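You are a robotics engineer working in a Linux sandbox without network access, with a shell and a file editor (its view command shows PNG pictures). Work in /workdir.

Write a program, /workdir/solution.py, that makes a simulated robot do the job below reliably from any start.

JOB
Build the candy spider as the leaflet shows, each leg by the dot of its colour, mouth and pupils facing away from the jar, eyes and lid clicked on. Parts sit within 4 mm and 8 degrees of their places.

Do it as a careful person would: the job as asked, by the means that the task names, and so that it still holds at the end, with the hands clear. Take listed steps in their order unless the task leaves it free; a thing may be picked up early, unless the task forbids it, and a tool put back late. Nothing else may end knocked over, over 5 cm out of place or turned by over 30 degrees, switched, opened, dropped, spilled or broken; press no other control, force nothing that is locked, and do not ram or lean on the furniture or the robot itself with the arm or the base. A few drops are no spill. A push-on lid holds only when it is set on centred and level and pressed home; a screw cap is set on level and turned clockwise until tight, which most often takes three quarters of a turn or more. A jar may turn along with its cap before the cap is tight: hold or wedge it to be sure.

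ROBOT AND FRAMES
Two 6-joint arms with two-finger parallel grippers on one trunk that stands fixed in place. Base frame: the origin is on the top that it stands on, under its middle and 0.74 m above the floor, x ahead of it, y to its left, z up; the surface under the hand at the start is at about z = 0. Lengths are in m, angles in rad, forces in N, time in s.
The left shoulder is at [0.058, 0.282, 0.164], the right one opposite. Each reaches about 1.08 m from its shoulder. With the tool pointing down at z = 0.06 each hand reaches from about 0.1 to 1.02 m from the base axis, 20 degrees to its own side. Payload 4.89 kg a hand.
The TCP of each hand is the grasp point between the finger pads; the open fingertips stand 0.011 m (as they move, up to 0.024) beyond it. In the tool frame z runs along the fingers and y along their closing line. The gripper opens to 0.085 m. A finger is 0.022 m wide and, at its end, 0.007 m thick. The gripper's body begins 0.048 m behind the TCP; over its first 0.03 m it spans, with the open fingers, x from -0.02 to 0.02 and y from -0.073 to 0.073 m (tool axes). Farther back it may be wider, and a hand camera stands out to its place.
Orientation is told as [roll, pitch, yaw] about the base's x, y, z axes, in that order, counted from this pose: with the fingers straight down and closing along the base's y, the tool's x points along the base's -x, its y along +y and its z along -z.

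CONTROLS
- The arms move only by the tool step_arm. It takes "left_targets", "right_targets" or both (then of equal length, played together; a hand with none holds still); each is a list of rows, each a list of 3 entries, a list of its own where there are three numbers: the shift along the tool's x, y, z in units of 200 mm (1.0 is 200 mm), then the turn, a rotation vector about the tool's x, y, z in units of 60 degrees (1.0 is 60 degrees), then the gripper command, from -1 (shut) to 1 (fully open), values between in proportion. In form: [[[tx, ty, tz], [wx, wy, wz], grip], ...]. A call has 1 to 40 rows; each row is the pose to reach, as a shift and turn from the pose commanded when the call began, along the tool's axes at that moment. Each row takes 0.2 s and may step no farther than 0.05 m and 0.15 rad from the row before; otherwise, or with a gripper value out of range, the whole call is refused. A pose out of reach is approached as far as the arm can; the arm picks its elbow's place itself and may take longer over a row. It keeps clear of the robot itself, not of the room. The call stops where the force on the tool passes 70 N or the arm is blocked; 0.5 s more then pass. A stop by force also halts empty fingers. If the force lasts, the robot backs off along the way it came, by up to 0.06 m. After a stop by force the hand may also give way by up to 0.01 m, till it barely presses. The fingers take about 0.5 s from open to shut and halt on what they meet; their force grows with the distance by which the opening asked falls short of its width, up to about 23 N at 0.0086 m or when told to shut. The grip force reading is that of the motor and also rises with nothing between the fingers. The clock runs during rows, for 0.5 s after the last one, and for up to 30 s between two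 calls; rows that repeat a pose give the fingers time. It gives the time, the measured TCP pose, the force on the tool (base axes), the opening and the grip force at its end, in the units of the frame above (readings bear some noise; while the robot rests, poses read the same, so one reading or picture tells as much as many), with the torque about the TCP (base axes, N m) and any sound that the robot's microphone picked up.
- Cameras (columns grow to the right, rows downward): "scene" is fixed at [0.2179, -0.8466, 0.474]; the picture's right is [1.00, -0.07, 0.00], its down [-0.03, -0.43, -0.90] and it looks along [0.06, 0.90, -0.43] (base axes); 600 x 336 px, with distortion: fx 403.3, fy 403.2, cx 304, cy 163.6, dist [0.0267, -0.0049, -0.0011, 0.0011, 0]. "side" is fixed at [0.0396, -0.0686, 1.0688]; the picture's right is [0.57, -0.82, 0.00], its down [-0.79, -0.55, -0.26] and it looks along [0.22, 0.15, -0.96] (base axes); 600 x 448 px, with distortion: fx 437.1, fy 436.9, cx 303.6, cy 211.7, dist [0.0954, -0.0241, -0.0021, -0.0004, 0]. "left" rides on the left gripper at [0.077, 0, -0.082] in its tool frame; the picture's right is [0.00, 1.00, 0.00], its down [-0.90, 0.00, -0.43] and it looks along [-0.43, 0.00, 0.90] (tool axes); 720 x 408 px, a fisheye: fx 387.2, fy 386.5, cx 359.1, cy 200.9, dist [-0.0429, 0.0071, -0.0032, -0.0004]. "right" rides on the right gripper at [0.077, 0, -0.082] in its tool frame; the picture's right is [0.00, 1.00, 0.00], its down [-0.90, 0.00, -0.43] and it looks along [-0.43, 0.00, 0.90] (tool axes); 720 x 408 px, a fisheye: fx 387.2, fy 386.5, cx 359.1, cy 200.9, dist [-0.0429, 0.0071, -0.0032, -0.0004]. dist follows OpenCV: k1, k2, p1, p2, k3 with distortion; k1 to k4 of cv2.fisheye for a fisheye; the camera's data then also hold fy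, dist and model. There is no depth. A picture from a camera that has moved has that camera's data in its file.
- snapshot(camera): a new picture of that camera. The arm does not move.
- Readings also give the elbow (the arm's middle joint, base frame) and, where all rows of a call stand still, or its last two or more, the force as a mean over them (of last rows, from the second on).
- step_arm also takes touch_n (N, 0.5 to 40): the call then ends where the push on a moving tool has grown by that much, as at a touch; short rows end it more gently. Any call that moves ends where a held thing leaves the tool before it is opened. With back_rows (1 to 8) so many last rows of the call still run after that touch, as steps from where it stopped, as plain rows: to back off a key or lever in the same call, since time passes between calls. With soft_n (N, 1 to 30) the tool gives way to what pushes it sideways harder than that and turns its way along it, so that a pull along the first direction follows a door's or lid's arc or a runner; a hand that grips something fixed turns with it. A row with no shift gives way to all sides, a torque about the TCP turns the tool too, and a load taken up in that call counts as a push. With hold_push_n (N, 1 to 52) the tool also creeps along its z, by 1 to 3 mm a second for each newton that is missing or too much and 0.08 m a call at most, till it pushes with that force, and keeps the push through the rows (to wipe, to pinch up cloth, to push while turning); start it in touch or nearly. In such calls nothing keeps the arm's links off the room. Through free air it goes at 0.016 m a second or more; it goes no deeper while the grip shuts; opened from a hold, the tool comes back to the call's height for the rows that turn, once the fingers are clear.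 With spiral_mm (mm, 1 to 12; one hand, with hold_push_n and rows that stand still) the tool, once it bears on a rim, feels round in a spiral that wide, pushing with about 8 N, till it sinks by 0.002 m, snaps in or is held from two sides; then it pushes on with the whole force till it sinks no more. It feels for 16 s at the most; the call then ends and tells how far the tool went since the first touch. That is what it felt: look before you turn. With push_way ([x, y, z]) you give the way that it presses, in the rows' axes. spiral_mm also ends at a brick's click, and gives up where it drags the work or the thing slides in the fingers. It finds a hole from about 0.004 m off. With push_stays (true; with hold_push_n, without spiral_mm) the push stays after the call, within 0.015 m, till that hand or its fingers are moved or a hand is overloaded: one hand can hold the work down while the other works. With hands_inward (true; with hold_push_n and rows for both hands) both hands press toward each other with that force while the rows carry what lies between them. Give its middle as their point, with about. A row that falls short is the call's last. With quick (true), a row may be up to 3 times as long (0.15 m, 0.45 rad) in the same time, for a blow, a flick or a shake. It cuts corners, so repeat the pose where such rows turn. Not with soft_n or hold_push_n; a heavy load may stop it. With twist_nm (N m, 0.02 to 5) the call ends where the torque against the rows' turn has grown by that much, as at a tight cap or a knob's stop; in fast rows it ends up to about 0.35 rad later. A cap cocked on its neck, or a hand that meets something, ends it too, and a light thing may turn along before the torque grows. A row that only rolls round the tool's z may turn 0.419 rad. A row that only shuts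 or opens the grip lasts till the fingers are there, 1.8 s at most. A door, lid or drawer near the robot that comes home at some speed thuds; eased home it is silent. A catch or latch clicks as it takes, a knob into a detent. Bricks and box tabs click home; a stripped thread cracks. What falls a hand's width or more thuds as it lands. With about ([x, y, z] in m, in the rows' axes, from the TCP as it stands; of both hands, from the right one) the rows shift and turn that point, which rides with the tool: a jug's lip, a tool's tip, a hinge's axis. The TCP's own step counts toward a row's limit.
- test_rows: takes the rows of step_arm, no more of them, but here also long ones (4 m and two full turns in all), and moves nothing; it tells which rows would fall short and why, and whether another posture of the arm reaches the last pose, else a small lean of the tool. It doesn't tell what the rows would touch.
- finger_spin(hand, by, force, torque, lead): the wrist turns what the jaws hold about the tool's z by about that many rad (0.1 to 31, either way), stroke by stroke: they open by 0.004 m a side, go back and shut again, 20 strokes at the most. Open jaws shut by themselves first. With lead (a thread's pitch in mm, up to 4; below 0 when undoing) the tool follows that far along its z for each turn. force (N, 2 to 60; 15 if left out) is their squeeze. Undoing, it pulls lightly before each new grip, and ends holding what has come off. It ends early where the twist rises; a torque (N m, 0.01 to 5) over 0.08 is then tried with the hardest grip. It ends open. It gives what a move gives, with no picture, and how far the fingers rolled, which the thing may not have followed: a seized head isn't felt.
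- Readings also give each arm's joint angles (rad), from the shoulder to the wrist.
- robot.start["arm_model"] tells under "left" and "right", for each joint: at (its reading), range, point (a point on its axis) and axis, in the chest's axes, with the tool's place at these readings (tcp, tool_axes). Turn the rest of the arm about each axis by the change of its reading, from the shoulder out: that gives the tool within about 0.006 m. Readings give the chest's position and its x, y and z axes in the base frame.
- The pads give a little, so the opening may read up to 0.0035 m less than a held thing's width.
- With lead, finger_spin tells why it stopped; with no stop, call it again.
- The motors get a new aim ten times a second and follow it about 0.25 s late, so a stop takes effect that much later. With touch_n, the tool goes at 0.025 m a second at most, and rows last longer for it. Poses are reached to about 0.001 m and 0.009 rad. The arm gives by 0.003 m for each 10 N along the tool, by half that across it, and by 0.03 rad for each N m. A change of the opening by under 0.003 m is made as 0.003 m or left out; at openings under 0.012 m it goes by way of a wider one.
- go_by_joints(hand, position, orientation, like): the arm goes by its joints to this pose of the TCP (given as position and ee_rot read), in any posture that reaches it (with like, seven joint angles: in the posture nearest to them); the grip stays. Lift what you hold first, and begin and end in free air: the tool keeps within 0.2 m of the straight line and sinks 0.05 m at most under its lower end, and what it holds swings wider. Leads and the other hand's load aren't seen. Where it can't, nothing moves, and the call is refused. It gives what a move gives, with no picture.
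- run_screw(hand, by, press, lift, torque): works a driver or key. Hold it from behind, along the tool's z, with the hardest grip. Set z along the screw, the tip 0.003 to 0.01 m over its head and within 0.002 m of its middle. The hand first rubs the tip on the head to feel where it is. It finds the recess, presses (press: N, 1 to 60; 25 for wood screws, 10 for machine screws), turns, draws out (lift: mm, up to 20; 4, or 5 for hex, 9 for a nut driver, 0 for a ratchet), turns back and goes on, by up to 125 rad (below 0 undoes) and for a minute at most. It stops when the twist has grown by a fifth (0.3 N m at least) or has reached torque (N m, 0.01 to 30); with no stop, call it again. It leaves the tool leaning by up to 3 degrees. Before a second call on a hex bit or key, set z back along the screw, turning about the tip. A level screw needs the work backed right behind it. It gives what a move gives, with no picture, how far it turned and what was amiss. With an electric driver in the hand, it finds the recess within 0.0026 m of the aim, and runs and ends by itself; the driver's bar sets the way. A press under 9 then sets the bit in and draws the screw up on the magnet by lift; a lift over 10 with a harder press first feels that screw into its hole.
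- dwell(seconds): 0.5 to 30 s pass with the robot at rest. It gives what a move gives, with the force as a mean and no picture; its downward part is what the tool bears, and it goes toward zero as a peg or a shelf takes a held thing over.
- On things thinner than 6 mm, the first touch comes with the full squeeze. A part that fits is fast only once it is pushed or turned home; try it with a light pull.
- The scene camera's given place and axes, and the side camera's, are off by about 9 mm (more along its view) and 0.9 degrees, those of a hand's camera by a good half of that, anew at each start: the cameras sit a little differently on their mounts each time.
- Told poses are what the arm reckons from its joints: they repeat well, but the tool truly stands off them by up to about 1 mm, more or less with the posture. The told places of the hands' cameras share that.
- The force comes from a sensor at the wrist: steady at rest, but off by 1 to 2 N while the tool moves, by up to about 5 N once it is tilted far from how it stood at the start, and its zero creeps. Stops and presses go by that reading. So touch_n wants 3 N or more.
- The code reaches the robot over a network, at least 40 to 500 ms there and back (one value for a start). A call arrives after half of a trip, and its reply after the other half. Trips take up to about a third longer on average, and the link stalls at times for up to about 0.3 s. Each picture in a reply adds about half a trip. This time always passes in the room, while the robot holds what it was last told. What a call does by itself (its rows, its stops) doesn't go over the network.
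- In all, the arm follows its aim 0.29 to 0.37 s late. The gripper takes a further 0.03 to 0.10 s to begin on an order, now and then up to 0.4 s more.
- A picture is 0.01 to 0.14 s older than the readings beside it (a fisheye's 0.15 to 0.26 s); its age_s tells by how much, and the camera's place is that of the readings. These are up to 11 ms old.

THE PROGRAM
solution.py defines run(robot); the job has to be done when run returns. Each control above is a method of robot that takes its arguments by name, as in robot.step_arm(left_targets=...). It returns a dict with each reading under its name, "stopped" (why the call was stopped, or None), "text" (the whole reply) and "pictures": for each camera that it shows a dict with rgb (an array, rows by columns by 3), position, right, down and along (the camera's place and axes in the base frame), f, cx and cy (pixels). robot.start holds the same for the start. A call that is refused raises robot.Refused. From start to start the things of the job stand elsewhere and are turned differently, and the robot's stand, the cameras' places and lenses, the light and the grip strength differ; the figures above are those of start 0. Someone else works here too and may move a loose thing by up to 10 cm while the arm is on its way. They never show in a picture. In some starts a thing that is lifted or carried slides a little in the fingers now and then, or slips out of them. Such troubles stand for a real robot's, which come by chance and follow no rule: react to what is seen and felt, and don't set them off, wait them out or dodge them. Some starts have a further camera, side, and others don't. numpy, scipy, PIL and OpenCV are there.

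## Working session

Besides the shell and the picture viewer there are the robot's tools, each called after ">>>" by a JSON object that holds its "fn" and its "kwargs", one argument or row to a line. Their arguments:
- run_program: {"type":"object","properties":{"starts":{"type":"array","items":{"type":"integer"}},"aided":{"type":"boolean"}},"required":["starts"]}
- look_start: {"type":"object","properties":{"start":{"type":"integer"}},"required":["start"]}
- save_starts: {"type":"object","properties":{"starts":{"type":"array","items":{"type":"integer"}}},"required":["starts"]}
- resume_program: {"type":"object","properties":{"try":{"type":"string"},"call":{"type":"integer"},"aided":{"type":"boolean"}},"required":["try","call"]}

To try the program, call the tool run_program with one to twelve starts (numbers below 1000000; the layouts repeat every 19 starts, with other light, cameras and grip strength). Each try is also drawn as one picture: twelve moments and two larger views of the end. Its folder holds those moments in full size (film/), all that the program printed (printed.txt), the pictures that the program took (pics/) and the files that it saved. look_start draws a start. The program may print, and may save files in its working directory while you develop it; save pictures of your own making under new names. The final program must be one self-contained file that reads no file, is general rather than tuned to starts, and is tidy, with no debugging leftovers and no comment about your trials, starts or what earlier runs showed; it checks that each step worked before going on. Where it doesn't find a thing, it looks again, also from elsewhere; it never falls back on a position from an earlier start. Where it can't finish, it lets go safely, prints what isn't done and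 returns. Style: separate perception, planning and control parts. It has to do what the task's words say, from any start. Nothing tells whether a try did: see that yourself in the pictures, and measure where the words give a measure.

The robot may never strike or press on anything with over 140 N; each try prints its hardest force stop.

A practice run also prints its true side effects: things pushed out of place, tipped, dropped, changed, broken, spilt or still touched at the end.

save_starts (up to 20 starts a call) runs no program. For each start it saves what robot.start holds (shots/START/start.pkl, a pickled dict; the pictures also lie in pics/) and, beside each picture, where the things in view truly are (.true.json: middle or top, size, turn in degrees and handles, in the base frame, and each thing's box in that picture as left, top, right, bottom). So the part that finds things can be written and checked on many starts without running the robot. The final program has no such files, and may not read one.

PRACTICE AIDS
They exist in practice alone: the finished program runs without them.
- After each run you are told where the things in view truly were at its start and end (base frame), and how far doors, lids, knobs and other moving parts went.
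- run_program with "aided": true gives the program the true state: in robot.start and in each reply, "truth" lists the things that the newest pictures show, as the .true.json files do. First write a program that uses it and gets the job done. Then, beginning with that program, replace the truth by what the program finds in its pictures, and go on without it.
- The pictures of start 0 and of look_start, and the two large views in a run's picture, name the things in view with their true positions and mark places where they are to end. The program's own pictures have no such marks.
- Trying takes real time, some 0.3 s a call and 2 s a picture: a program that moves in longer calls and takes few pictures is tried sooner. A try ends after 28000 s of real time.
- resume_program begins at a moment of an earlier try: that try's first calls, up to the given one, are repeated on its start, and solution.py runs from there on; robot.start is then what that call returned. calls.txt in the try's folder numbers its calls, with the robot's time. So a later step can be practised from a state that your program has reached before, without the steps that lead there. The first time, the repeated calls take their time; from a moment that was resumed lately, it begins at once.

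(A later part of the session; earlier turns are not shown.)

```bash
cd /workdir && cat src/4_planning.py src/5_control.py
```

```text
# ----------------------------------------------------------------------------------------------
# Planning
# ----------------------------------------------------------------------------------------------

SIDES = {'left': 1, 'right': -1}
ROLL_LIMIT = 2.98
SELF_GAP = 0.025
LINK_GAP = 0.012
OPEN = 0.085
RELEASE = 0.008
APPROACH = 0.045
HOVER = 0.004
MARGINS = 2.5 * MM, 0.5 * MM


def chain(*capsules):
    """Balls (x, y, z, radius) along capsules (one end, other end, radius)."""
    balls = []
    for a, b, radius in capsules:
        shares = np.linspace(0, 1, int(norm(b - a) / 0.03) + 2)[:, None]
        balls.append(np.hstack([a + shares * (b - a), np.full_like(shares, radius)]))
    return np.vstack(balls)


def box_gap(boxes, frame, points):
    """Distance of each point from the nearest of the boxes, which lie in frame."""
    local = apply(inv(frame), points)[:, None]
    outside = np.maximum(boxes[:, 0] - local, local - boxes[:, 1])
    return (norm(np.maximum(outside, 0)) + np.minimum(outside.max(2), 0)).min(1)


def ball_gap(a, b):
    return (norm(a[:, None, :3] - b[:, :3]) - a[:, 3:] - b[:, 3]).min()


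POST = chain((np.zeros(3), Z * 1.0, 0.05))


@dataclass(eq=False)
class Slot:
    """A place in the spider: the kind of part, the slot that it sits on, its pose there, and the part in it."""
    name: str
    kind: Kind
    base: 'Slot' = None
    seat: np.ndarray = None
    thing: Thing = None

    @property
    def pose(self):
        return self.base.thing.pose @ self.seat


def leaflet_steps(body, colours):
    """The spider's slots in the order of the leaflet, given the colours of the dots."""
    base = Slot('body', BODY, thing=body)
    jar = Slot('jar', JAR, base, pose(None, (0.078, 0, -0.016)))
    head = Slot('head', HEAD, base, pose(rot(Z * np.pi), (-0.064, 0, 0)))
    legs = [Slot(f'{kind.name} at {np.degrees(azimuth):.0f} degrees', kind, base, pose(rot(Z * azimuth), 0.038 * heading(azimuth)))
            for colour, kind in LEGS.items() for (azimuth, _), dot in zip(LEG_PLACES, colours) if dot == colour]
    eyes = [Slot(f'{side} eye', EYE, head, pose(None, (0.003, 0.0127 * sign, 0.0444))) for side, sign in SIDES.items()]
    return [jar, Slot('lid', LID, jar, pose(None, (0, 0, 0.0665))), *legs, head, *eyes]


@dataclass(eq=False)
class Move:
    """Which hand takes a part how, with the fingers how far open, and where it puts it."""
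    hand: 'Hand'
    grip: Grip
    opening: float
    goal: np.ndarray


class Posture:
    """Where an arm's links lie for a pose of its tool."""

    def __init__(self, side, tool):
        self.sign, self.pointing = SIDES[side], tool[:3, 2]
        self.shoulder = np.array([0.06, 0.42 * self.sign, 0.164])
        self.wrist = tool[:3, 3] - 0.242 * self.pointing
        out = self.wrist - self.shoulder
        radius = max(np.hypot(out[0], out[1]), 0.134)
        self.ahead = heading(np.arctan2(out[1], out[0]) + self.sign * np.arcsin(0.134 / radius))
        sideways = np.cross(self.pointing, np.cross(Z, self.ahead))
        self.wrist_axis = unit(sideways)
        self.roll = np.arctan2(-tool[:3, 1] @ self.wrist_axis, -tool[:3, 0] @ self.wrist_axis)
        self.knuckle = self.wrist - 0.1 * self.wrist_axis
        self.span = np.array([self.ahead, Z]) @ (self.knuckle - self.shoulder)
        self.reachable = (radius > 0.15 and 0.168 < norm(self.span) < 0.805 and norm(sideways) > 0.35
                          and self.wrist_axis @ self.ahead > 0.2 and abs(self.roll) < ROLL_LIMIT)

    def axes(self, roll):
        """The tool's axes with the last joint at roll."""
        across = np.cross(self.pointing, self.wrist_axis)
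        x = np.sin(roll) * across - np.cos(roll) * self.wrist_axis
        return np.column_stack([x, np.cross(self.pointing, x), self.pointing])

    def balls(self):
        """The arm as balls: its root (foot, shoulder, upper arm), its middle, and its wrist."""
        reach, inward = norm(self.span), self.sign * np.cross(self.ahead, Z)
        rise = np.arctan2(*self.span[::-1]) + np.arccos(np.clip((0.027 + reach ** 2) / (0.85 * reach), -1, 1))
        upper = np.cos(rise) * self.ahead + np.sin(rise) * Z
        top, elbow, joint = self.shoulder, self.shoulder + 0.425 * upper, self.knuckle - 0.127 * inward
        root = chain((top - 0.164 * Z, top + 0.02 * Z, 0.06), (top + 0.038 * inward, top + 0.158 * inward, 0.06),
                     (top + 0.138 * inward, top + 0.138 * inward + 0.4 * upper, 0.05))
        middle = chain((elbow + 0.027 * inward, elbow + 0.147 * inward, 0.055), (elbow + 0.007 * inward, joint, 0.038),
                       (joint - 0.02 * inward, joint + 0.12 * inward, 0.04))
        wrist = chain((self.knuckle, self.wrist, 0.04),
                      (self.wrist - 0.02 * self.pointing, self.wrist + 0.1 * self.pointing, 0.04))
        return root, middle, wrist


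class Planner:
    """Chooses poses and paths that the arms can take without touching anything."""

    def __init__(self, scene, hands):
        self.scene, self.hands = scene, hands
        self.failed = []

    def room(self, hand, tool, opening, skip=(), load=None, partner=None):
        """The least gap round the gripper (and its load) at tool; negative where the arm can't go.

        partner is (tool, opening) of the other hand, where that is to stand elsewhere than now.
        """
        posture, boxes = Posture(hand.side, tool), gripper_boxes(round(opening / MM))
        if not posture.reachable:
            return -1.0
        other_tool, other_opening = partner or (hand.other.tool, hand.other.width)
        root, middle, wrist = posture.balls
        limbs = np.vstack([middle, wrist])
        other = np.vstack(Posture(hand.other.side, other_tool).balls + (POST,))
        robot = np.vstack([root, other])
        corners = apply(tool, gripper_model(round(opening / MM)).outline)
        if (min((box_gap(boxes, tool, robot[:, :3]) - robot[:, 3]).min(), ball_gap(limbs, other), ball_gap(wrist, root))
                < SELF_GAP or (limbs[:, 2] - limbs[:, 3]).min() < 2 * LINK_GAP or abs(limbs[:, 1]).max() > 0.8):
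            return -1.0
        gaps = [0.05, (corners[:, 2] - self.scene.floor(corners, 0.01)).min() + 1.5 * MM,
                self.scene.wall - max(corners[:, 0].max(), (limbs[:, 0] + limbs[:, 3]).max())]
        cargo = None
        if load is not None:
            cargo = apply(tool @ load.hold, load.thing.kind.model.skin[::4])
            gaps += [(cargo[:, 2] - BOARD_TOP).min(), (norm(cargo[:, None] - robot[:, :3]) - robot[:, 3]).min()]
        solids = self.scene.solids(skip) + [(gripper_model(round(other_opening / MM)), other_tool)]
        for model, frame in solids:
            gaps.append(self.gap_to(model, frame, boxes, tool, limbs, cargo))
        return min(gaps)

    @staticmethod
    def gap_to(model, frame, boxes, tool, limbs, cargo):
        """The least gap between one solid and a gripper, its arm and its cargo."""
        middle, least = apply(frame, model.middle), 0.05
        if box_gap(boxes, tool, middle[None])[0] < model.radius + least:
            local = inv(frame) @ tool
            near = model.skin[norm(model.skin - apply(local, -0.06 * Z)) < 0.16]
            least = box_gap(boxes, local, near).min(initial=least)
        near = limbs[norm(limbs[:, :3] - middle) < model.radius + 0.1]
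        if len(near):
            distances = model.tree.query(apply(inv(frame), near[:, :3]), distance_upper_bound=0.12)[0]
            least = min(least, (distances - near[:, 3]).min() - LINK_GAP)
        if cargo is not None and norm(cargo - middle).min() < model.radius + 0.03:
            least = min(least, model.tree.query(apply(inv(frame), cargo), distance_upper_bound=0.03)[0].min())
        return least

    @staticmethod
    def glide(side, start, end):
        """Poses from start to end: the TCP goes straight and the last joint turns evenly."""
        rolls = Posture(side, start).roll, Posture(side, end).roll
        lean = swing(start[:3, 2], end[:3, 2])
        count = int(max(gap(start, end)[0] / 0.025, (abs(rolls[1] - rolls[0]) + norm(lean)) / 0.12)) + 1
        poses = []
        for share in np.arange(1, count + 1) / count:
            tool = pose(rot(lean * share) @ start[:3, :3], start[:3, 3] + share * (end[:3, 3] - start[:3, 3]))
            poses.append(pose(Posture(side, tool).axes(rolls[0] + share * (rolls[1] - rolls[0])), tool[:3, 3]))
        return poses

    def route(self, hand, goal):
        """Poses that lead the hand to goal through free air, or None."""
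        skip = [hand.load.thing] if hand.load else []
        opening = hand.width if hand.load else hand.opening

        def room(tool):
            return self.room(hand, tool, opening, skip, hand.load)

        ends = [(tool, room(tool)) for tool in (hand.tool, goal)]

        cruise = 0.045 + (hand.tool[2, 3] - hand.load.thing.lowest if hand.load else 0.075)

        def clear(tool):
            needed = min([0.015] + [spare - 1.5 * MM + 0.1 * gap(tool, end)[0] for end, spare in ends if spare > -0.5])
            height = min([cruise] + [end[2, 3] - 2 * MM + 0.5 * norm((tool - end)[:2, 3]) for end, _ in ends])
            return tool[2, 3] >= height and (room(tool) >= needed or (ends[0][1] < -0.5 and gap(tool, hand.tool)[0] < 0.03))

        for stops in self.detours(hand, goal):
            if all(map(clear, stops)):
                stops = [hand.tool] + stops + [goal]
                legs = [self.glide(hand.side, a, b) for a, b in zip(stops, stops[1:])]
                poses = sum(legs, [])
                if all(map(clear, poses[::4])) and all(map(clear, poses)):
                    return sum((leg + leg[-1:] for leg in legs), [])[:-1]
        return None

    @staticmethod
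    def detours(hand, goal):
        """Lists of stops on the way to goal, the plainest first."""
        start, sign = hand.tool, SIDES[hand.side]
        yield []
        for height in (0.1, 0.13, 0.16, 0.19, 0.23, 0.3, 0.36):
            raised = [shifted(tool, Z * (height - tool[2, 3])) for tool in (start, goal) if tool[2, 3] < height]
            if raised:
                yield raised
        rolls = [Posture(hand.side, tool).roll for tool in (start, goal)]
        for lift, x, y, z in itertools.product((0.0, 0.05, 0.1), (0.38, 0.3, 0.48), (0.15, 0.35, 0.0), (0.2, 0.3)):
            hub = pose(DOWN, (x, y * sign, z))
            hubs = [pose(Posture(hand.side, hub).axes(roll), hub[:3, 3]) for roll in rolls]
            yield [shifted(start, lift * Z)] + hubs + [shifted(goal, lift * Z)]

    def view_pose(self, hand, target, direction, distance):
        """A tool pose from which the camera looks at target from direction, or None."""
        place = target + direction * distance
        facing = rot(swing(-Z, -direction)) @ DOWN
        now = Posture(hand.side, hand.tool).roll
        tools = [pose(facing @ rot(Z * roll) @ rot(-0.08 * X), place) @ inv(hand.camera.mount) for roll in circle(12)]
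        tools.sort(key=lambda tool: abs(Posture(hand.side, tool).roll - now) + 3 * (1 + tool[2, 2]))
        for tool in tools:
            if self.room(hand, tool, OPEN) > 0.018 and self.sight_free(hand, tool, place, target):
                return tool
        return None

    def exposure(self, hand, thing, place):
        """The share of a part that nothing hides from place."""
        skin = thing.kind.model.skin
        points = apply(thing.pose, skin[::len(skin) // 24])
        rays, free = unit(points - place), np.ones(len(points), bool)
        for model, frame in self.scene.solids([thing]) + [(gripper_model(round(hand.other.width / MM)), hand.other.tool)]:
            if norm(np.cross(rays, apply(frame, model.middle) - place)).min() < model.radius:
                free &= model.depths(apply(inv(frame), place), rays @ frame[:3, :3]).min(1) > norm(points - place)
        return free.mean()

    def viewpoints(self, hand, thing, distance, used=(), wanted=None):
        """Yield tool poses that show a part well, each from a direction far from those used.

        The first is near the wanted direction; without one, near where the camera is now.
        """
        target, used = thing.middle, list(used)
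        directions = [heading(azimuth, tilt) for tilt in (0.45, 0.75, 1.0) for azimuth in circle(12)] + [heading(0, 0.05)]
        left = [(direction, self.exposure(hand, thing, target + direction * distance)) for direction in directions]
        near = unit(apply(hand.tool, hand.camera.mount[:3, 3]) - target)

        def worth(option):
            direction, shown = option
            if used:
                return 2 * shown - max(0.2, *(used @ direction)) + 0.1 * direction @ near
            return 2 * shown + direction @ (near if wanted is None else 2 * wanted)

        while left:
            left.sort(key=worth)
            direction = left.pop()[0]
            tools = (self.view_pose(hand, target, direction, distance * scale) for scale in (1.0, 1.25, 1.6))
            tool = next((tool for tool in tools if tool is not None), None)
            if tool is not None:
                yield tool
                used.append(direction)

    def overview_poses(self, hand, attempt):
        """Tool poses from which the camera looks down on the hand's half of the table, others at each attempt."""
        level = rot(Z * (0, 1.2, -1.2)[attempt] * SIDES[hand.side]) @ rot(swing(DOWN @ hand.camera.mount[:3, 2], -Z)) @ DOWN
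        eye = level @ hand.camera.mount[:3, 3]
        places = (((0.42, 0.42), (0.4, 0.14), (0.14, 0.1), (0.23, 0.42)),
                  ((0.5, 0.52), (0.48, 0.28), (0.32, 0.28), (0.3, 0.0), (0.16, 0.2), (0.3, 0.54)),
                  ((0.38, 0.56), (0.5, 0.36), (0.42, 0.06), (0.18, 0.02), (0.22, 0.28), (0.24, 0.56)))[attempt]
        return [pose(level, (x - eye[0], y * SIDES[hand.side] - eye[1], 0.32 - 0.04 * attempt)) for x, y in places]

    def calibration_poses(self, hand, target):
        """Tool poses that show target at many places in the picture and from many sides."""
        poses = []
        for x, y, distance, yaw, lean in ((0, 0.11, 0.24, 0, -0.15), (0, -0.11, 0.24, 0, -0.15), (0.04, 0, 0.17, 0, -0.15),
                                          (-0.03, 0, 0.27, 0, 0.2), (0.04, 0, 0.2, 1.57, 0.25), (-0.04, 0, 0.2, 1.57, -0.25),
                                          (0.04, 0, 0.2, -1.57, 0.25), (-0.04, 0, 0.2, -1.57, -0.25)):
            axes = rot(Z * yaw) @ rot(-Y * lean) @ DOWN
            eye = pose(axes) @ NOMINAL_MOUNT
            poses.append(pose(axes, target + (x, y, 0) - eye[:3, 2] * distance - eye[:3, 3]))
        return [tool for tool in poses if self.room(hand, tool, OPEN) > 0.015]

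    def sight_free(self, hand, tool, place, target):
        balls = np.vstack([Posture(hand.side, tool).balls[0], *Posture(hand.other.side, hand.other.tool).balls])
        return ball_gap(chain((place, target, 0.015)), balls) > 0

    def parking(self, hand):
        return pose(DOWN, (0.36, 0.47 * SIDES[hand.side], 0.33))

    def hover(self, kind, goal):
        """The pose of a part just clear above goal."""
        return shifted(goal, Z * (kind.stroke + HOVER))

    def can_handle(self, hand, thing, grip, frame, opening, margin, partner=None):
        """Whether the open gripper fits round a part at frame and on its way there, and can lift it clear."""
        tool, parked = frame @ grip.tool, (self.parking(hand.other), OPEN)
        load = Load(thing, grip, inv(grip.tool))
        return (all(self.room(hand, shifted(tool, -back * tool[:3, 2]), opening, [thing], None, partner or parked) > margin
                    for back in (0, APPROACH, APPROACH / 2))
                and self.room(hand, self.hover(thing.kind, frame) @ grip.tool, grip.width, [thing], load, parked) > 0)

    def opening_for(self, hand, thing, grip, frame, margin, partner=None):
        """The widest opening with which the hand can take a part at frame, or None."""
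        openings = (min(grip.width + spare, OPEN) for spare in (0.024, 0.016, 0.01))
        return next((opening for opening in openings
                     if self.can_handle(hand, thing, grip, frame, opening, margin, partner)), None)

    def pick_cost(self, hand, thing, grip):
        """How awkward it is to take a part so, counting the times that it has failed."""
        lean = np.arccos(np.clip(-thing.pose[2, :3] @ grip.tool[:3, 2], -1, 1))
        if lean > 1.21:
            return np.inf
        return grip.cost + lean ** 2 - 0.5 * SIDES[hand.side] * thing.middle[1] + self.failed.count((hand, grip))

    def choose(self, thing, goals, steepest, focus, holder=None):
        """The best Move of a part to one of the goals, with the tool at most steepest from upright there; or None.

        The camera is to be on the side of focus. A holder keeps the part as it has it.
        """
        if holder:
            hands, grips, own = [holder], [Grip(inv(holder.load.hold), holder.width)], np.zeros((1, 1))
        else:
            hands, grips = self.hands, thing.kind.grips
            own = np.array([[self.pick_cost(hand, thing, grip) for grip in grips] for hand in hands])
        ends = np.array(goals) @ np.array([grip.tool for grip in grips])[:, None]
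        leans = np.arccos(np.clip(-ends[..., 2, 2], -1, 1))
        costs = leans ** 2 + 2 * norm((ends @ NOMINAL_MOUNT[:, 3])[..., :2] - focus[:2])
        costs = own[..., None] + np.where(leans < steepest, costs, np.inf)
        order = np.argsort(costs, axis=None)[:np.isfinite(costs).sum()]

        @functools.lru_cache(None)
        def opening_for(hand, grip, margin):
            return grip.width if holder else self.opening_for(hand, thing, grip, thing.pose, margin)

        for margin in MARGINS:
            for h, g, index in zip(*np.unravel_index(order, costs.shape)):
                hand, grip, opening = hands[h], grips[g], opening_for(hands[h], grips[g], margin)
                if opening and self.can_handle(hand, thing, grip, goals[index], grip.width + RELEASE, margin):
                    return Move(hand, grip, opening, goals[index])
        return None

    def to_seat(self, thing, slot, holder=None):
        """A Move of a part into its slot, or None."""
        goals = [slot.pose @ pose(rot(Z * turn)) for turn in circle(12 if thing.kind.model.round else 1)]
        return self.choose(thing, goals, 0.3 if thing.kind.clicks else 0.6, slot.base.thing.pose[:3, 3], holder)

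    def to_rest(self, thing, holder=None):
        """A Move that leaves a part upright on the board, or at least less upside down; or None."""
        kind, place = thing.kind, thing.middle
        others = np.vstack([apply(frame, model.skin[::5]) for model, frame in self.scene.solids([thing])])
        spots = apply(self.scene.board, table_grid((-0.09, 0.14), (-0.38, 0.39), BOARD_TOP, 0.02).reshape(-1, 3))
        free = cKDTree(others[:, :2]).query(spots[:, :2])[0]
        worth = np.minimum(free, 0.1) - 0.1 * norm(spots - place) - (free < kind.model.radius + 0.015)
        chosen = []
        for spot in spots[np.argsort(-worth)]:
            if len(chosen) < 4 and all(norm(spot - other) > 0.07 for other in chosen):
                chosen.append(spot)
        postures = [[-Z]]
        if tilt_of(thing.pose) > 1.9:
            postures.append([heading(azimuth, 1.65) for azimuth in circle(24)])
        if holder:
            postures.append([holder.load.hold[2, :3]])
        for downs in postures:
            axes = [rot(Z * turn) @ rot(swing(down, -Z)) for down in downs for turn in circle(12)]
            goals = [pose(a, spot - (X + Y) * (a @ kind.model.middle) - Z * (kind.model.outline @ a[2]).min())
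                     for a in axes for spot in chosen]
            move = self.choose(thing, goals, 1.2, place, holder)
            if move:
                return move
        return None

    def handover(self, thing, slot):
        """Two Moves: one hand holds a lying part out aslant, and the other takes it to its slot; or None."""
        lifts = sorted(itertools.product(self.hands, thing.kind.side_grips), key=lambda way: self.pick_cost(way[0], thing, way[1]))
        for margin, (giver, lift) in itertools.product(MARGINS, lifts):
            opening = self.pick_cost(giver, thing, lift) < np.inf and self.opening_for(giver, thing, lift, thing.pose, margin)
            taking = self.taking(giver, thing, lift, slot) if opening else None
            if taking:
                return Move(giver, lift, opening, taking[0]), taking[1]
        return None

    def taking(self, giver, thing, lift, slot):
        """A pose in which the giver can hold a part out, and the other hand's Move from there; or None."""
        taker, sign, focus = giver.other, SIDES[giver.side], slot.base.thing.pose[:3, 3]
        up, side = unit(Z - sign * Y), -np.sign(lift.tool[1, 2]) * unit(Z + sign * Y)
        grips = sorted(thing.kind.grips, key=lambda grip: grip.cost + 5 * norm(
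            (slot.pose @ grip.tool @ NOMINAL_MOUNT)[:2, 3] - focus[:2]))
        grips = (grip for grip in grips if self.can_handle(taker, thing, grip, slot.pose, grip.width + RELEASE, MARGINS[-1]))
        for grip, height, y, turn in itertools.product(itertools.islice(grips, 2), (0.1, 0.15, 0.2), (0.1, -0.1, 0), (0, 0.5, -0.5)):
            axes = rot(Z * turn) @ np.column_stack([np.cross(side, up), side, up])
            frame = pose(axes, np.array([focus[0] + 0.03, focus[1] + y, height]) - axes @ thing.kind.model.middle)
            if self.can_handle(giver, thing, lift, frame, lift.width + RELEASE, 0.012):
                opening = self.opening_for(taker, thing, grip, frame, 4 * MM, (frame @ lift.tool, lift.width + RELEASE))
                if opening:
                    return frame, Move(taker, grip, opening, slot.pose)
        return None
# ----------------------------------------------------------------------------------------------
# Control
# ----------------------------------------------------------------------------------------------


class Setback(Exception):
    """A step didn't go as planned; it may be tried again."""


class Mishap(Setback):
    """Something fell or was bumped, so that the scene may have changed."""


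class OutOfReach(Setback):
    """The arm fell short of its aim."""


class Missing(Setback):
    """A search didn't turn up the part."""


class BodyLost(Setback):
    """The body isn't where it was last seen."""


@dataclass(eq=False)
class Load:
    """A held part, its grip, and its pose in the tool frame as last measured."""
    thing: Thing
    grip: Grip
    hold: np.ndarray


class Hand:
    """One arm with its gripper and camera. tool is the pose as read, aim the pose as commanded."""

    def __init__(self, robot, side):
        self.robot, self.side = robot, side
        self.camera, self.other, self.load, self.dropped = Camera(), None, None, None
        self.clicks = 0
        self.read(robot.start)
        self.aim, self.opening = self.tool, min(self.width, OPEN)

    def read(self, reply):
        axes = Rotation.from_euler('xyz', reply[self.side + '_ee_rot']).as_matrix() @ DOWN
        self.tool = pose(axes, reply[self.side + '_position'])
        self.width = max(reply[self.side + '_grip_width'], 0.0)
        if self.load:
            self.load.thing.pose = self.tool @ self.load.hold
            if self.width < self.load.grip.width / 2:
                self.dropped, self.load = self.load.thing, None

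    def reckon(self, goal, stopped):
        """Keep track of the commanded pose, which each reading tells only to about 0.5 mm."""
        if stopped:
            along = unit((goal - self.aim)[:3, 3])
            goal = shifted(goal, along * (along @ (self.tool - goal)[:3, 3]))
        miss = untwist(inv(goal) @ self.tool)
        if norm(miss[:3]) < 2 * MM and norm(miss[3:]) < 0.014:
            miss *= np.repeat([0.25, 0.2 * (gap(self.aim, goal)[1] > 0.05)], 3)
        self.aim = goal @ twist(miss)

    def send(self, poses, **options):
        """One call of step_arm; true if it ended early."""
        steps = [untwist(inv(self.aim) @ tool) for tool in poses]
        grip = float(2 * self.opening / OPEN - 1)
        rows = [[(step[:3] / 0.2).tolist(), (step[3:] / (np.pi / 3)).tolist(), grip] for step in steps]
        loads = [hand for hand in (self, self.other) if hand.load]
        reply = self.robot.step_arm(**{self.side + '_targets': rows}, **options)
        self.read(reply)
        self.other.read(reply)
        self.reckon(poses[-1], reply['stopped'] is not None)
        self.clicks += any('snap' in line or 'click' in line for line in reply['text'].splitlines() if 'heard' in line)
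        for hand in loads:
            if not hand.load:
                raise Mishap(f'the {hand.dropped.kind.name} left the fingers')
        if 'out of reach' in reply['text']:
            raise OutOfReach(f'the {self.side} hand fell short of its aim')
        return reply['stopped'] is not None

    def follow(self, poses, stride=0.045, **options):
        """Move through poses; true if a touch ended the move."""
        poses = list(poses)
        while poses:
            rows, last = [], self.aim
            while poses and len(rows) < 39 and gap(self.aim, last)[1] < 2.7:
                step = untwist(inv(last) @ poses[0])
                count = int(max(norm(step[:3]) / stride, norm(step[3:]) / 0.135)) + 1
                last = poses.pop(0) if count == 1 else last @ twist(step / count)
                rows.append(last)
            if self.send(rows + rows[-1:], **options):
                if 'touch_n' not in options:
                    raise Mishap(f'the {self.side} hand was stopped on its way')
                return True
        return False

    def shift(self, by, stride=0.008, **options):
        return self.follow([shifted(self.aim, by)], stride, **options)

    def set_opening(self, opening):
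        if abs(opening - self.opening) > MM:
            self.opening = opening
            self.send([self.aim] * 2)

    def back_off(self):
        self.shift(-APPROACH * self.aim[:3, 2], 0.012)

    def grasp(self, thing, grip):
        """From the approach pose, close the fingers on a part."""
        tool, opening = thing.pose @ grip.tool, self.opening
        if self.follow([shifted(tool, -0.8 * APPROACH * tool[:3, 2]), tool], 0.005, touch_n=5):
            self.back_off()
            raise Setback(f'the fingers met something on their way to the {thing.kind.name}')
        self.set_opening(0.0)
        if abs(self.width - grip.width) > 4 * MM:
            self.set_opening(opening)
            self.back_off()
            raise Setback(f'the fingers did not close on the {thing.kind.name}')
        self.load = Load(thing, grip, inv(grip.tool))

    def line_up(self, frame):
        """Bring the held part to a nearby pose, with most care for the end that leads into the seat."""
        thing, tool = self.load.thing, frame @ inv(self.load.hold)
        if gap(self.tool, tool)[1] > 0.012:
            self.follow([tool], 0.008)
        tip = thing.kind.model.outline[:, 2].min() * Z
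        place = self.tool[:3, 3] + apply(frame, tip) - apply(thing.pose, tip)
        self.follow([pose(self.aim[:3, :3], place)], 0.008)

    def lower(self, height, push):
        """Lower the held part's origin to a height, or till it takes a force of push."""
        self.shift(Z * (height - self.load.thing.pose[2, 3]), 2 * MM, touch_n=push)

    def release(self):
        self.load = None
        self.set_opening(min(self.width + RELEASE, OPEN))
        self.back_off()

    def press(self, top, force):
        """Press down with the shut fingers on what lies beneath them at the height top."""
        start = self.aim
        self.shift(Z * (top + fingertip(0.0) + 3 * MM - start[2, 3]), 0.005, touch_n=5)
        self.shift(-0.018 * Z, 1.5 * MM, touch_n=force)
        self.follow([start], 0.008)

    def look(self):
        picture = self.robot.snapshot(camera=self.side)['pictures'][self.side]
        grippers = [(gripper_model(round(hand.width / MM), hand is self), hand.tool) for hand in (self, self.other)]
        return View(picture, self.camera, self.tool, grippers)
```

```bash
cd /workdir && cat src/6_job.py; cat dev/hook.py; cat dev/t_plan.py
```

```text
# ----------------------------------------------------------------------------------------------
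# The job
# ----------------------------------------------------------------------------------------------

ATTEMPTS = 10
NUDGES = np.array([(0, 0, 0), (0, 0, 0), (1, 0, 0), (-1, 0, 0), (0, 1, 0), (0, -1, 0)]) * 1.3 * MM


class Scout:
    """Moves the hands about, and keeps the scene up to date from their pictures."""

    def __init__(self, scene, planner, hands):
        self.scene, self.planner, self.hands = scene, planner, hands
        self.body = Thing(BODY, np.eye(4))

    def go(self, hand, tool):
        """Bring a hand to a pose through free air, if need be with the other hand out of the way."""
        path = self.planner.route(hand, tool)
        if path is None and not hand.other.load and self.park(hand.other):
            path = self.planner.route(hand, tool)
        if path is None:
            raise Setback(f'no free way for the {hand.side} hand')
        hand.follow(path)

    def park(self, hand):
        """Take a hand to its side of the table; true if it has moved."""
        parking = self.planner.parking(hand)
        path = self.planner.route(hand, parking) if gap(hand.tool, parking)[0] > 0.01 else None
        if path:
            hand.follow(path)
        return bool(path)

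    def pictures(self, hand, poses, count=99):
        """Views from the first count of the poses that the hand can get to."""
        views = []
        for tool in poses:
            path = self.planner.route(hand, tool)
            if path is None:
                continue
            try:
                hand.follow(path)
            except OutOfReach:
                continue
            hand.set_opening(OPEN)
            views.append(hand.look())
            if len(views) == count:
                break
        return views

    def overview(self, attempt):
        views = []
        for hand in self.hands:
            if not hand.load:
                if not hand.other.load:
                    self.park(hand.other)
                views += self.pictures(hand, self.planner.overview_poses(hand, attempt))
        return views

    def find_body(self):
        """Look the table over till the body is found; gives the views taken."""
        views = []
        for attempt in range(3):
            views += self.overview(attempt)
            if self.hands[0].camera.balance is None:
                balance_colours(views)
            fits = [locate(BODY, place, 0.04, nearest(views, place, 1), [], [BOARD_TOP])
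                    for place in sightings(BODY.cue, views, [])[:3]]
            if fits and max(fit.support for fit in fits) > SURE:
                self.scene.move(self.body, max(fits, key=lambda fit: fit.support).pose)
                return views
        raise BodyLost('the body is not to be seen')

    def first_look(self):
        """Find the body, calibrate the cameras on it, and note the other parts; gives the dots' colours."""
        views = self.find_body()
        self.scene.things.append(self.body)
        self.scene.board = pose(None, self.body.pose[:3, 3] * (1, 1, 0))
        for hand in self.hands[::-1]:
            self.park(hand.other)
            close = self.pictures(hand, self.planner.calibration_poses(hand, self.body.pose[:3, 3]))
            found = calibrate(hand.camera, close, self.body.pose)
            if found is None:
                raise Setback(f"the {hand.side} camera doesn't show the body's dots")
            self.body.pose = found
        self.scene.board = shifted(self.body.pose, -Z * self.body.pose[2, 3])
        for stand in (self.scene.board @ stand for stand in LEG_STANDS):
            self.scene.things.append(Thing(leg_in_stand(stand, nearest(views, stand[:3, 3], 3)), stand, sure=True))
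        for kind in (JAR, LID, HEAD, EYE, EYE):
            self.scene.things += itertools.islice(self.candidates(kind, views), 1)
        return dot_colours(self.body.pose, close)

    def candidates(self, kind, views):
        """Yield parts of a kind that the views seem to show, apart from those known."""
        solids = self.scene.solids()
        for place in sightings(kind.cue, views, solids)[:5]:
            fit = locate(kind, place, kind.cue.spread, nearest(views, place, 3), solids, [self.scene.floor(place)])
            if fit.support > 0.8 * SURE:
                yield Thing(kind, fit.pose)

    def close_views(self, thing, count, wanted=None):
        """Views of a part from several sides, by the hand on its side where that can get there."""
        views = []
        for hand in sorted(self.hands, key=lambda hand: -SIDES[hand.side] * thing.middle[1]):
            if len(views) < count and not hand.load:
                if not hand.other.load:
                    self.park(hand.other)
                poses = self.planner.viewpoints(hand, thing, 0.125 + 1.1 * thing.kind.model.radius, (), wanted)
                views += self.pictures(hand, poses, count - len(views))
        return views

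    def survey(self, thing):
        """Measure a loose part's pose from close by, following it if it has moved a little; false if it isn't there."""
        kind = thing.kind
        for _ in range(3):
            expected, solids = thing.middle, self.scene.solids([thing])
            views = self.close_views(thing, 4 if kind is EYE else 3)
            if not views:
                return False
            raised = tilt_of(thing.pose) < 0.5 and thing.pose[2, 3] > 0.024
            fit = locate(kind, expected, 0.008, views, solids, self.scene.floors(expected), thing.pose if raised else None)
            for place in [place for place in sightings(kind.cue, views, solids) if norm(place - expected) < 0.14][:2]:
                if norm((apply(fit.pose, kind.model.middle) - place)[:2]) > kind.cue.spread or fit.support < 1.2 * SURE:
                    other = locate(kind, place, kind.cue.spread, views, solids, self.scene.floors(place))
                    fit = max(fit, other, key=lambda fit: fit.merit)
            thing.pose = fit.pose
            if fit.support < SURE or norm(thing.middle - expected) < 0.03:
                break
        thing.sure = fit.support > SURE
        return thing.sure

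    def search(self, kind):
        """Look the table over for one more part of a kind; gives it, or None."""
        for attempt in range(3):
            for thing in self.candidates(kind, self.overview(attempt)):
                self.scene.things.append(thing)
                if self.survey(thing):
                    return thing
                self.scene.forget(thing)
        return None

    def find(self, kind, near):
        """A loose part of a kind, well measured: a known one, those that lie first, or else one that a search turns up."""
        known = [thing for thing in self.scene.things if thing.kind is kind and thing.base is None]
        for thing in sorted(known, key=lambda thing: (tilt_of(thing.pose) < 0.5, norm(thing.middle - near))):
            if thing.sure or self.survey(thing):
                return thing
            self.scene.forget(thing)
        thing = self.search(kind)
        if thing is None:
            raise Missing(f'no {kind.name} is to be found')
        return thing

    def follow_up(self, thing):
        """Find where a part has fallen."""
        place, lying = thing.middle * (1, 1, 0) + Z * thing.kind.cue.height, rot(X * np.pi / 2)
        thing.pose = pose(lying, place - lying @ thing.kind.model.middle)
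        if not self.survey(thing):
            self.scene.forget(thing)
            self.search(thing.kind)

    def confirm(self, hand, thing):
        """Check from the approach pose that a part is still there, and correct its place."""
        fit = fit_edges(thing.kind.model, thing.pose, [hand.look()], self.scene.solids([thing]), level_slack(2 * MM, 0.005))
        if fit.support < 0.75 * SURE or gap(fit.pose, thing.pose)[0] > 4 * MM:
            raise Setback(f'the {thing.kind.name} is no longer where it was')
        thing.pose = fit.pose

    def post_observer(self, hand):
        """Bring the other hand's camera to where it sees the held part from the side."""
        thing = hand.load.thing
        own = unit(apply(hand.tool, hand.camera.mount[:3, 3]) - thing.middle)
        return self.pictures(hand.other, self.planner.viewpoints(hand.other, thing, 0.21, [own]), 1)

    def track(self, views, slot):
        """Measure the body in views of the spider, and the head too if the slot sits on that."""
        fit = register(views, self.body.pose, self.scene.solids([self.body]))
        if fit.support < BODY_SURE:
            raise BodyLost('the body is no longer where it was')
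        self.scene.move(self.body, fit.pose)
        if slot.base.kind is HEAD:
            head = slot.base.thing
            fit = refit(HEAD, slot.base.pose, views, self.scene.solids([head]))
            if fit.support > SURE:
                self.scene.move(head, fit.pose)

    def measure_hold(self, hand, views):
        """Find how the held part lies in the fingers."""
        load, thing = hand.load, hand.load.thing
        gripped = inv(load.grip.tool)
        fit = refit(thing.kind, hand.tool @ gripped, views, self.scene.solids([thing]), hand.tool[:3, :3], load.grip.play)
        if fit.support < 0.75 * SURE:
            raise Setback(f"the {thing.kind.name} doesn't lie in the fingers as it should")
        thing.pose, load.hold = fit.pose, inv(hand.tool) @ fit.pose
        distance, angle = gap(load.hold, gripped)
        if distance > 4 * MM or angle > 0.07:
            load.grip = replace(load.grip, tool=inv(load.hold))


def nearest(views, place, count):
    """The views that show place from nearest by."""
    showing = [view for view in views if view.shows(view.project(place), 20)] or views
    return sorted(showing, key=lambda view: norm(view.pose[:3, 3] - place))[:count]


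def misfit(thing, frame):
    """Distance and angle by which a part is off a pose; a round part may have any turn."""
    distance = norm(thing.middle - apply(frame, thing.kind.model.middle))
    return distance, tilt_of(inv(frame) @ thing.pose) if thing.kind.model.round else gap(thing.pose, frame)[1]


class Builder:
    """Fills the spider's slots one by one, and checks each."""

    def __init__(self, robot):
        self.hands = left, right = [Hand(robot, side) for side in SIDES]
        left.other, right.other = right, left
        self.scene = Scene()
        self.planner = Planner(self.scene, self.hands)
        self.scout = Scout(self.scene, self.planner, self.hands)
        self.slots, self.setback = [], None

    def build(self):
        try:
            self.slots = leaflet_steps(self.scout.body, self.scout.first_look())
        except Setback as setback:
            print(f'Nothing is built: {setback}.')
        for slot in self.slots:
            if slot.base.thing:
                self.persist(slot)
        self.finish()

    def persist(self, slot):
        """Try for a slot till it is filled, or there is no more hope."""
        for _ in range(ATTEMPTS):
            try:
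                self.recover()
                self.fill(slot)
            except Setback as setback:
                print(f'{slot.name}: {setback}')
                self.setback = setback
            if slot.thing or isinstance(self.setback, Missing):
                return

    def fill(self, slot):
        """Put a part into a slot, or else turn one so that it can go there next time."""
        thing = self.scout.find(slot.kind, slot.pose[:3, 3])
        move = self.planner.to_seat(thing, slot)
        if move:
            self.pick(move, thing)
        elif slot.kind.stands:
            move = self.planner.to_rest(thing)
            self.pick(move, thing)
            self.put_down(move)
            return
        else:
            lift, move = self.planner.handover(thing, slot) or (None, None)
            self.pick(lift, thing)
            self.hand_over(lift, move, thing)
        clicks = sum(hand.clicks for hand in self.hands)
        seat = inv(slot.base.thing.pose) @ move.goal
        self.insert(move.hand, slot, seat)
        upright = levelled(move.hand.tool @ pose(DOWN))[:3, :3] @ DOWN
        self.inspect(move.hand, slot, thing)
        if slot.kind.clicks:
            self.click_on(move.hand, thing, upright, clicks)
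        slot.thing, thing.base, thing.pose = thing, slot.base.thing, slot.pose

    def pick(self, move, thing):
        thing.sure = False
        if move is None:
            raise Setback(f'there is no way to take the {thing.kind.name}')
        hand, tool = move.hand, thing.pose @ move.grip.tool
        self.planner.failed.append((hand, move.grip))
        self.scout.park(hand.other)
        self.scout.go(hand, shifted(tool, -APPROACH * tool[:3, 2]))
        hand.set_opening(move.opening)
        self.scout.confirm(hand, thing)
        hand.grasp(thing, move.grip)
        hand.shift(Z * (thing.kind.stroke + 0.012))
        self.planner.failed.pop()

    def hand_over(self, lift, move, thing):
        giver, taker = lift.hand, move.hand
        self.scout.go(giver, lift.goal @ inv(giver.load.hold))
        taker.set_opening(move.opening)
        for _ in range(2):
            tool = thing.pose @ move.grip.tool
            self.scout.go(taker, shifted(tool, -APPROACH * tool[:3, 2]))
            self.scout.measure_hold(giver, [taker.look(), giver.look()])
        taker.grasp(thing, move.grip)
        giver.release()
        self.scout.park(giver)

    def put_down(self, move):
        """Set the held part on the board, by touch."""
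        hand, thing = move.hand, move.hand.load.thing
        self.scout.go(hand, shifted(move.goal, 0.02 * Z) @ inv(hand.load.hold))
        hand.lower(move.goal[2, 3] - 0.004, 3.5)
        hand.release()
        if not thing.kind.stands:
            hand.dropped = thing

    def insert(self, hand, slot, seat):
        """Carry the held part to its seat, line it up by sight, lower it by touch and let go."""
        thing, base = hand.load.thing, slot.base.thing
        self.scout.go(hand, shifted(self.planner.hover(slot.kind, base.pose @ seat), 4 * MM * Z) @ inv(hand.load.hold))
        self.scout.post_observer(hand)
        for nudge in NUDGES:
            self.align(hand, slot, shifted(seat, nudge))
            hand.lower((base.pose @ seat)[2, 3] - 0.5 * MM, slot.kind.push)
            self.measure(hand, slot)
            distance, angle = misfit(thing, base.pose @ seat)
            if distance < 3 * MM + 1.5 * MM * slot.kind.clicks and angle < 0.1:
                hand.release()
                return
            hand.shift(Z * (self.planner.hover(slot.kind, base.pose @ seat) - thing.pose)[2, 3])
        raise Setback("the part doesn't go in")

    def align(self, hand, slot, seat):
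        """Bring the held part to just above its seat."""
        thing = hand.load.thing
        for _ in range(4):
            self.measure(hand, slot)
            goal = slot.base.thing.pose @ seat
            hover = self.planner.hover(slot.kind, goal)
            distance, angle = norm((thing.pose - hover)[:2, 3]), misfit(thing, hover)[1]
            if distance > 0.008 or angle > 0.1:
                if not self.planner.can_handle(hand, thing, Grip(inv(hand.load.hold), 0), goal, hand.width + RELEASE, 0):
                    raise Setback('the part has slid too far in the fingers')
                self.scout.go(hand, hover @ inv(hand.load.hold))
            hand.line_up(hover)
            if distance < 2 * MM and angle < 0.035:
                return

    def measure(self, hand, slot):
        views = [hand.look(), hand.other.look()]
        self.scout.track(views, slot)
        self.scout.measure_hold(hand, views)

    def inspect(self, hand, slot, thing):
        """Check that a part sits in its slot; an eye is seen from the front, for its pupil."""
        if slot.kind is EYE:
            views = self.scout.close_views(thing, 3, unit(slot.pose[:3, 0] + Z))
        else:
            views = [hand.look(), hand.other.look()]
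        self.scout.track(views, slot)
        solids = self.scene.solids([thing])
        if slot.kind is EYE:
            fit = locate(EYE, thing.middle, 3 * MM, views, solids, [slot.pose[2, 3] + MM])
        else:
            fit = refit(slot.kind, slot.pose, views, solids)
        thing.pose = fit.pose
        distance, angle = misfit(thing, slot.pose)
        if fit.support < 0.75 * SURE or distance > 3.5 * MM or angle > slot.kind.leeway:
            raise Setback("the part doesn't sit in its place")

    def click_on(self, hand, thing, axes, clicks):
        """Press a seated part home with the fingertips; clicks is how many had been heard before it was set on."""
        top = apply(thing.pose, thing.kind.model.outline[:, 2].max() * Z)
        self.scout.park(hand.other)
        self.scout.go(hand, pose(axes, top + Z * (fingertip(0.0) + 0.025)))
        hand.set_opening(0.0)
        for force in (24, 36):
            hand.press(top[2], force)
            if sum(hand.clicks for hand in self.hands) > clicks:
                return
        raise Setback("the part doesn't click")

    def recover(self):
        """After a setback: get the hands clear, put down what they hold, and find what has moved."""
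        setback, self.setback = self.setback, None
        for hand in self.hands:
            if hand.load or (isinstance(setback, Mishap) and hand.tool[2, 3] < 0.2):
                hand.shift(0.03 * Z, touch_n=15)
        if isinstance(setback, BodyLost):
            self.scout.find_body()
        for hand in self.hands:
            if hand.load:
                self.let_go(hand)
        for hand in self.hands:
            if hand.dropped:
                thing, hand.dropped = hand.dropped, None
                self.scout.follow_up(thing)

    def let_go(self, hand):
        """Put the held part down: in a free spot, or else on whatever is beneath it."""
        thing, move = hand.load.thing, self.planner.to_rest(hand.load.thing, hand)
        if move and self.planner.route(hand, shifted(move.goal, 0.02 * Z) @ inv(hand.load.hold)):
            self.put_down(move)
        else:
            hand.lower(thing.pose[2, 3] - thing.lowest, 3.5)
            hand.release()
            hand.dropped = thing

    def finish(self):
        """Leave the hands empty and clear, and tell what isn't done."""
        for hand in self.hands:
            try:
                if hand.load:
                    hand.shift(0.03 * Z, touch_n=15)
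                    self.let_go(hand)
                self.scout.park(hand)
            except Setback as setback:
                print(f'{hand.side} hand: {setback}')
        undone = [slot.name for slot in self.slots if slot.thing is None]
        if undone:
            print('Not done: ' + ', '.join(undone) + '.')


def run(robot):
    Builder(robot).build()


# ---------------- development trace (not part of the program) ----------------
import pickle as _pk, time as _tm, traceback as _tb, os as _os, json as _js
np.set_printoptions(linewidth=200,suppress=True,precision=4)
_LOG=[]; _TR=open('trace.txt','w'); _N=[0,0]; _TRUTH={}; _CFG=globals().get('_CFG',{})
_NAMES={'spider body':BODY,'globe jar':JAR,'cobweb lid':LID,'spider head':HEAD,'googly eye':EYE,'short spider leg':LEGS[ORANGE],'long spider leg':LEGS[PURPLE]}
_KINDS={k.name:k for k in _NAMES.values()}
def _t(*a): _print(*a,file=_TR,flush=True)
_print=print
def print(*a,**k):
    _print(*a,**k); _t('!!!',*a)
class _Robot:
    def __init__(s,r): s.r=r; s.start=r.start; s.truth=None; s.last=r.start; s.seen=[]
    def snapshot(s,**k):
        r=s.r.snapshot(**k); _N[0]+=1; s.truth=r.get('truth'); s.pic=r['pictures'][k['camera']]; return r
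    def step_arm(s,**k):
        side='left' if 'left_targets' in k else 'right'; rows=k[side+'_targets']
        r=s.last=s.r.step_arm(**k); _N[0]+=1
        extra=[l for l in r['text'].split('\n') if l.strip() and not l.startswith(('left_','right_','left joints','right joints','chest','time','stopped'))]
        _t(f'    #{_N[0]} {side[0]} n{len(rows)} t{r["time"]:.0f}',np.array(r[side+'_position']),'F',np.array(r[side+'_ft_force']),'w',r[side+'_grip_width'],{a:b for a,b in k.items() if 'targets' not in a} or '',(r['stopped'] or '')[:80],extra or '')
        return r
    def __getattr__(s,n): return getattr(s.r,n)
_look=Hand.look
def _hlook(h):
    v=_look(h); pic=dict(h.robot.pic); pic['rgb']=cv2.imencode('.jpg',pic['rgb'],[1,97,cv2.IMWRITE_JPEG_SAMPLING_FACTOR,cv2.IMWRITE_JPEG_SAMPLING_FACTOR_444])[1]
    v.n=_N[0]; v.truth=h.robot.truth
    _LOG.append(dict(n=v.n,pic=pic,side=h.side,tool=h.tool,width=h.width,other=(h.other.tool,h.other.width),truth=v.truth,camera=dict(h.camera.__dict__)))
    return v
Hand.look=_hlook
def _key(m):
    for k in _NAMES.values():
        if k.model is m: return k.name
    return 'leaflet' if m is LEAFLET else STANDS.index(m)
def _err(kind,T,views):
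    tr=[t for v in views for t in (v.truth or []) if _NAMES.get(t['name']) is kind]
    if not tr: return ''
    mid=apply(T,kind.model.middle); t=min(tr[::-1],key=lambda t:norm(np.array(t['centre'])-mid))
    yaw=np.degrees(np.arctan2(T[1,0],T[0,0]))-(t['yaw']+(90 if kind is BODY else 0 if 'leg' in kind.name else -90))
    return f'ERR {((mid-t["centre"])*1000).round(1)} '+('' if kind.model.round else f'yaw {(yaw+180)%360-180:.1f} ')+f'tilt {np.degrees(tilt_of(T)):.1f}/{t["tilt"]}'
def _rec(fn,views,solids,**k): _LOG.append(dict(fn=fn,views=[(v.n,v.tool) for v in views],solids=[(_key(m),T) for m,T in solids],**k))
_locate=locate
def locate(kind,place,spread,views,solids,floors,hint=None):
    t0=_tm.time(); f=_locate(kind,place,spread,views,solids,floors,hint)
    _rec('locate',views,solids,kind=kind.name,place=place,spread=spread,floors=floors,hint=hint,out=f.pose,support=f.support)
    _t(f'  locate {kind.name} {[v.n for v in views]} at {apply(f.pose,kind.model.middle).round(4)} tilt {np.degrees(tilt_of(f.pose)):.0f} s{f.support:.2f} m{f.merit:.2f}',_err(kind,f.pose,views),f'{_tm.time()-t0:.1f}s'); return f
_refit=refit
def refit(kind,start,views,solids,*a):
    f=_refit(kind,start,views,solids,*a)
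    _rec('refit',views,solids,kind=kind.name,start=start,out=f.pose,support=f.support,more=a)
    _t(f'  refit {kind.name} {[v.n for v in views]} d {(start[:3,:3].T@(apply(f.pose,kind.model.middle)-apply(start,kind.model.middle))*1000).round(1)} r {np.degrees(rotvec(start[:3,:3].T@f.pose[:3,:3])).round(1)} s{f.support:.2f}',_err(kind,f.pose,views)); return f
_register=register
def register(views,body,solids):
    _rec('register',views,solids,start=body); before=[v.tool for v in views]; f=_register(views,body,solids)
    _t(f'  register d {((f.pose-body)[:2,3]*1000).round(1)} r {np.degrees(rotvec(f.pose[:3,:3]@body[:3,:3].T))[2]:.2f} s{f.support:.2f} others',*[((apply(v.tool@inv(b),body[:3,3])-body[:3,3])*1000).round(1)[:2] for v,b in zip(views[1:],before[1:])],_err(BODY,f.pose,views)); return f
def _wrap(cls,name,show):
    fn=getattr(cls,name)
    def w(s,*a,**k):
        t0=_tm.time(); r=fn(s,*a,**k); _t(show(s,r,*a),f'{_tm.time()-t0:.1f}s'); return r
    setattr(cls,name,w)
def _mv(m): return f'{m.hand.side} cl {m.grip.tool[:3,1].round(2)} po {m.grip.tool[:3,2].round(2)} at {m.grip.tool[:3,3].round(3)} open {m.opening:.3f} goal {m.goal[:3,3].round(3)} tilt {np.degrees(tilt_of(m.goal)):.0f}' if m else 'None'
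_wrap(Planner,'choose',lambda s,m,th,goals,*a:f'  choose {th.kind.name} of {len(goals)}: '+_mv(m))
_wrap(Planner,'handover',lambda s,m,*a:'  handover '+(' | '.join(map(_mv,m)) if m else 'None'))
_wrap(Hand,'lower',lambda s,r,h,*a:f'  lower short {(s.load.thing.pose[2,3]-h)*1000:.1f}')
_misfit=misfit
def misfit(thing,frame):
    r=_misfit(thing,frame); T=inv(frame)@thing.pose; tip=thing.kind.model.outline[:,2].min()*Z
    _t(f'  misfit {thing.kind.name} {r[0]*1000:.1f}mm {np.degrees(r[1]):.1f}deg tip {((apply(T,tip)-tip)*1000).round(1)} rot {np.degrees(rotvec(T[:3,:3])).round(1)}'); return r
_confirm=Scout.confirm
def _sconfirm(s,hand,thing):
    global fit_edges
    fe=fit_edges
    def spy(model,start,views,solids,*a):
        f=fe(model,start,views,solids,*a); _rec('confirm',views,solids,kind=thing.kind.name,start=start,out=f.pose,support=f.support)
        _t(f'  confirm {thing.kind.name} {[v.n for v in views]} d {((f.pose-start)[:3,3]*1000).round(1)} s{f.support:.2f}',_err(thing.kind,f.pose,views)); return f
    fit_edges=spy
    try: return _confirm(s,hand,thing)
    finally: fit_edges=fe
Scout.confirm=_sconfirm
def _state(b):
    T=b.scene.things; ix=lambda t: None if t is None else T.index(t)
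    return dict(things=[(t.kind.name,t.pose,ix(t.base),t.sure) for t in T],board=b.scene.board,slots=[ix(s.thing) for s in b.slots],colours=b._colours,
                hands=[(dict(h.camera.__dict__),h.tool,h.aim,h.width,h.opening) for h in b.hands],last={k:v for k,v in b.hands[0].robot.last.items() if k!='pictures'})
_fill=Builder.fill
def _bfill(s,slot):
    _t(f'== {slot.name} (call {_N[0]}, {_tm.time()-_T0:.0f}s)'); _LOG.append(dict(state=_state(s),call=_N[0],slot=slot.name))
    if _CFG.get('stop') and _CFG['stop'](s,slot): raise SystemExit
    return _fill(s,slot)
Builder.fill=_bfill
_first=Scout.first_look
def _sfirst(s):
    S=_CFG.get('state')
    if not S: c=_first(s)
    else:
        T=[Thing(_KINDS[k],P,None,sure) for k,P,_,sure in S['things']]
        for t,(_,_,b,_) in zip(T,S['things']): t.base=None if b is None else T[b]
        s.body.pose=T[0].pose
        for t in T: t.base=s.body if t.base is T[0] else t.base
        s.scene.things[:]=[s.body]+T[1:]; s.scene.board=S['board']; c=S['colours']
        for h,(cam,h.tool,h.aim,h.width,h.opening) in zip(s.hands,S['hands']): h.camera.__dict__.update(cam)
    _B[0]._colours=c; return c
Scout.first_look=_sfirst
_steps=leaflet_steps
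def leaflet_steps(body,colours):
    slots=_steps(body,colours); S=_CFG.get('state')
    for slot,i in zip(slots,S['slots'] if S else []): slot.thing=None if i is None else _B[0].scene.things[i]
    return slots
_persist=Builder.persist
def _bpersist(s,slot):
    if slot.thing is None and not (_CFG.get('skip') and _CFG['skip'](slot)): _persist(s,slot)
Builder.persist=_bpersist
_B=[None]; _T0=_tm.time()
def run(robot):
    R=_Robot(robot)
    if _CFG.get('resume'):
        path,call=_CFG['resume']; _N[0]=call
        _CFG['state']=[e['state'] for e in _pk.load(open(f'/workdir/runs/{path}/log.pkl','rb')) if e.get('call')==call][-1]; R.start=R.last=_CFG['state']['last']
    try: _B[0]=Builder(R); _B[0].build()
    except SystemExit: pass
    except Exception: _t(_tb.format_exc()); raise
    finally: _pk.dump(_LOG,open('log.pkl','wb')); _t('END',_N[0],f'{_tm.time()-_T0:.0f}s')
from data import *; import time,re
# offline: can every slot be planned in every layout?
class Stub:
    def __init__(s,side): s.side=side; s.camera=Camera(); s.load=None; s.width=s.opening=OPEN
txt=open('/workdir/layouts.txt').read().split('== ')[1:]
for blk in txt:
    n=int(blk.split()[0]); sc=Scene(); L,R=Stub('left'),Stub('right'); L.other,R.other=R,L; P=Planner(sc,[L,R]); L.tool,R.tool=P.parking(L),P.parking(R)
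    for line in blk.splitlines()[1:]:
        m=re.match(r'\s*([a-z ]+?) \[(.*?)\] \[.*?\] (\S+) (\S+)',line)
        if m and m[1] in KINDS and 'leg' not in m[1]:
            k=KINDS[m[1]]; A=rot(Z*np.radians(float(m[3])+(90 if k is BODY else -90))); c=np.array(eval(m[2]))
            T=pose(A,c-A@k.model.middle); T[2,3]=(0.006 if c[2]-k.model.middle[2]+k.model.outline[:,2].min()>0.003 else 0)-k.model.outline[:,2].min()
            sc.things.append(Thing(k,T))
    body=[t for t in sc.things if t.kind is BODY][0]; sc.board=shifted(body.pose,-Z*body.pose[2,3])
    for st in LEG_STANDS: sc.things.append(Thing(LEGS[ORANGE if st[1,3]<0 else PURPLE],sc.board@st))
    out=[]; t0=time.time()
    for slot in leaflet_steps(body,[c for _,c in LEG_PLACES]):
        c=[t for t in sc.things if t.kind is slot.kind and t.base is None]
        if not c: out.append('?'); slot.thing=Thing(slot.kind,slot.pose); continue
        th=min(c,key=lambda t:norm(t.middle-slot.pose[:3,3])); m=P.to_seat(th,slot)
        if m is None:
            r=P.to_rest(th); out.append(slot.name+':NONE/'+('rest' if r else 'NONE'))
        else:
            tool=m.goal@m.grip.tool(); cam=apply(tool,NOMINAL_MOUNT[:3,3]); out.append(f'{m.hand.side[0]}{np.degrees(np.arccos(-tool[2,2])):.0f}{"i" if norm((cam-body.pose[:3,3])[:2])<norm((tool-body.pose)[:2,3]) else "o"}')
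        th.pose=slot.pose if m is None else m.goal; th.base=slot.base.thing; slot.thing=th
    print(n,' '.join(out),round(time.time()-t0,1),flush=True)
```

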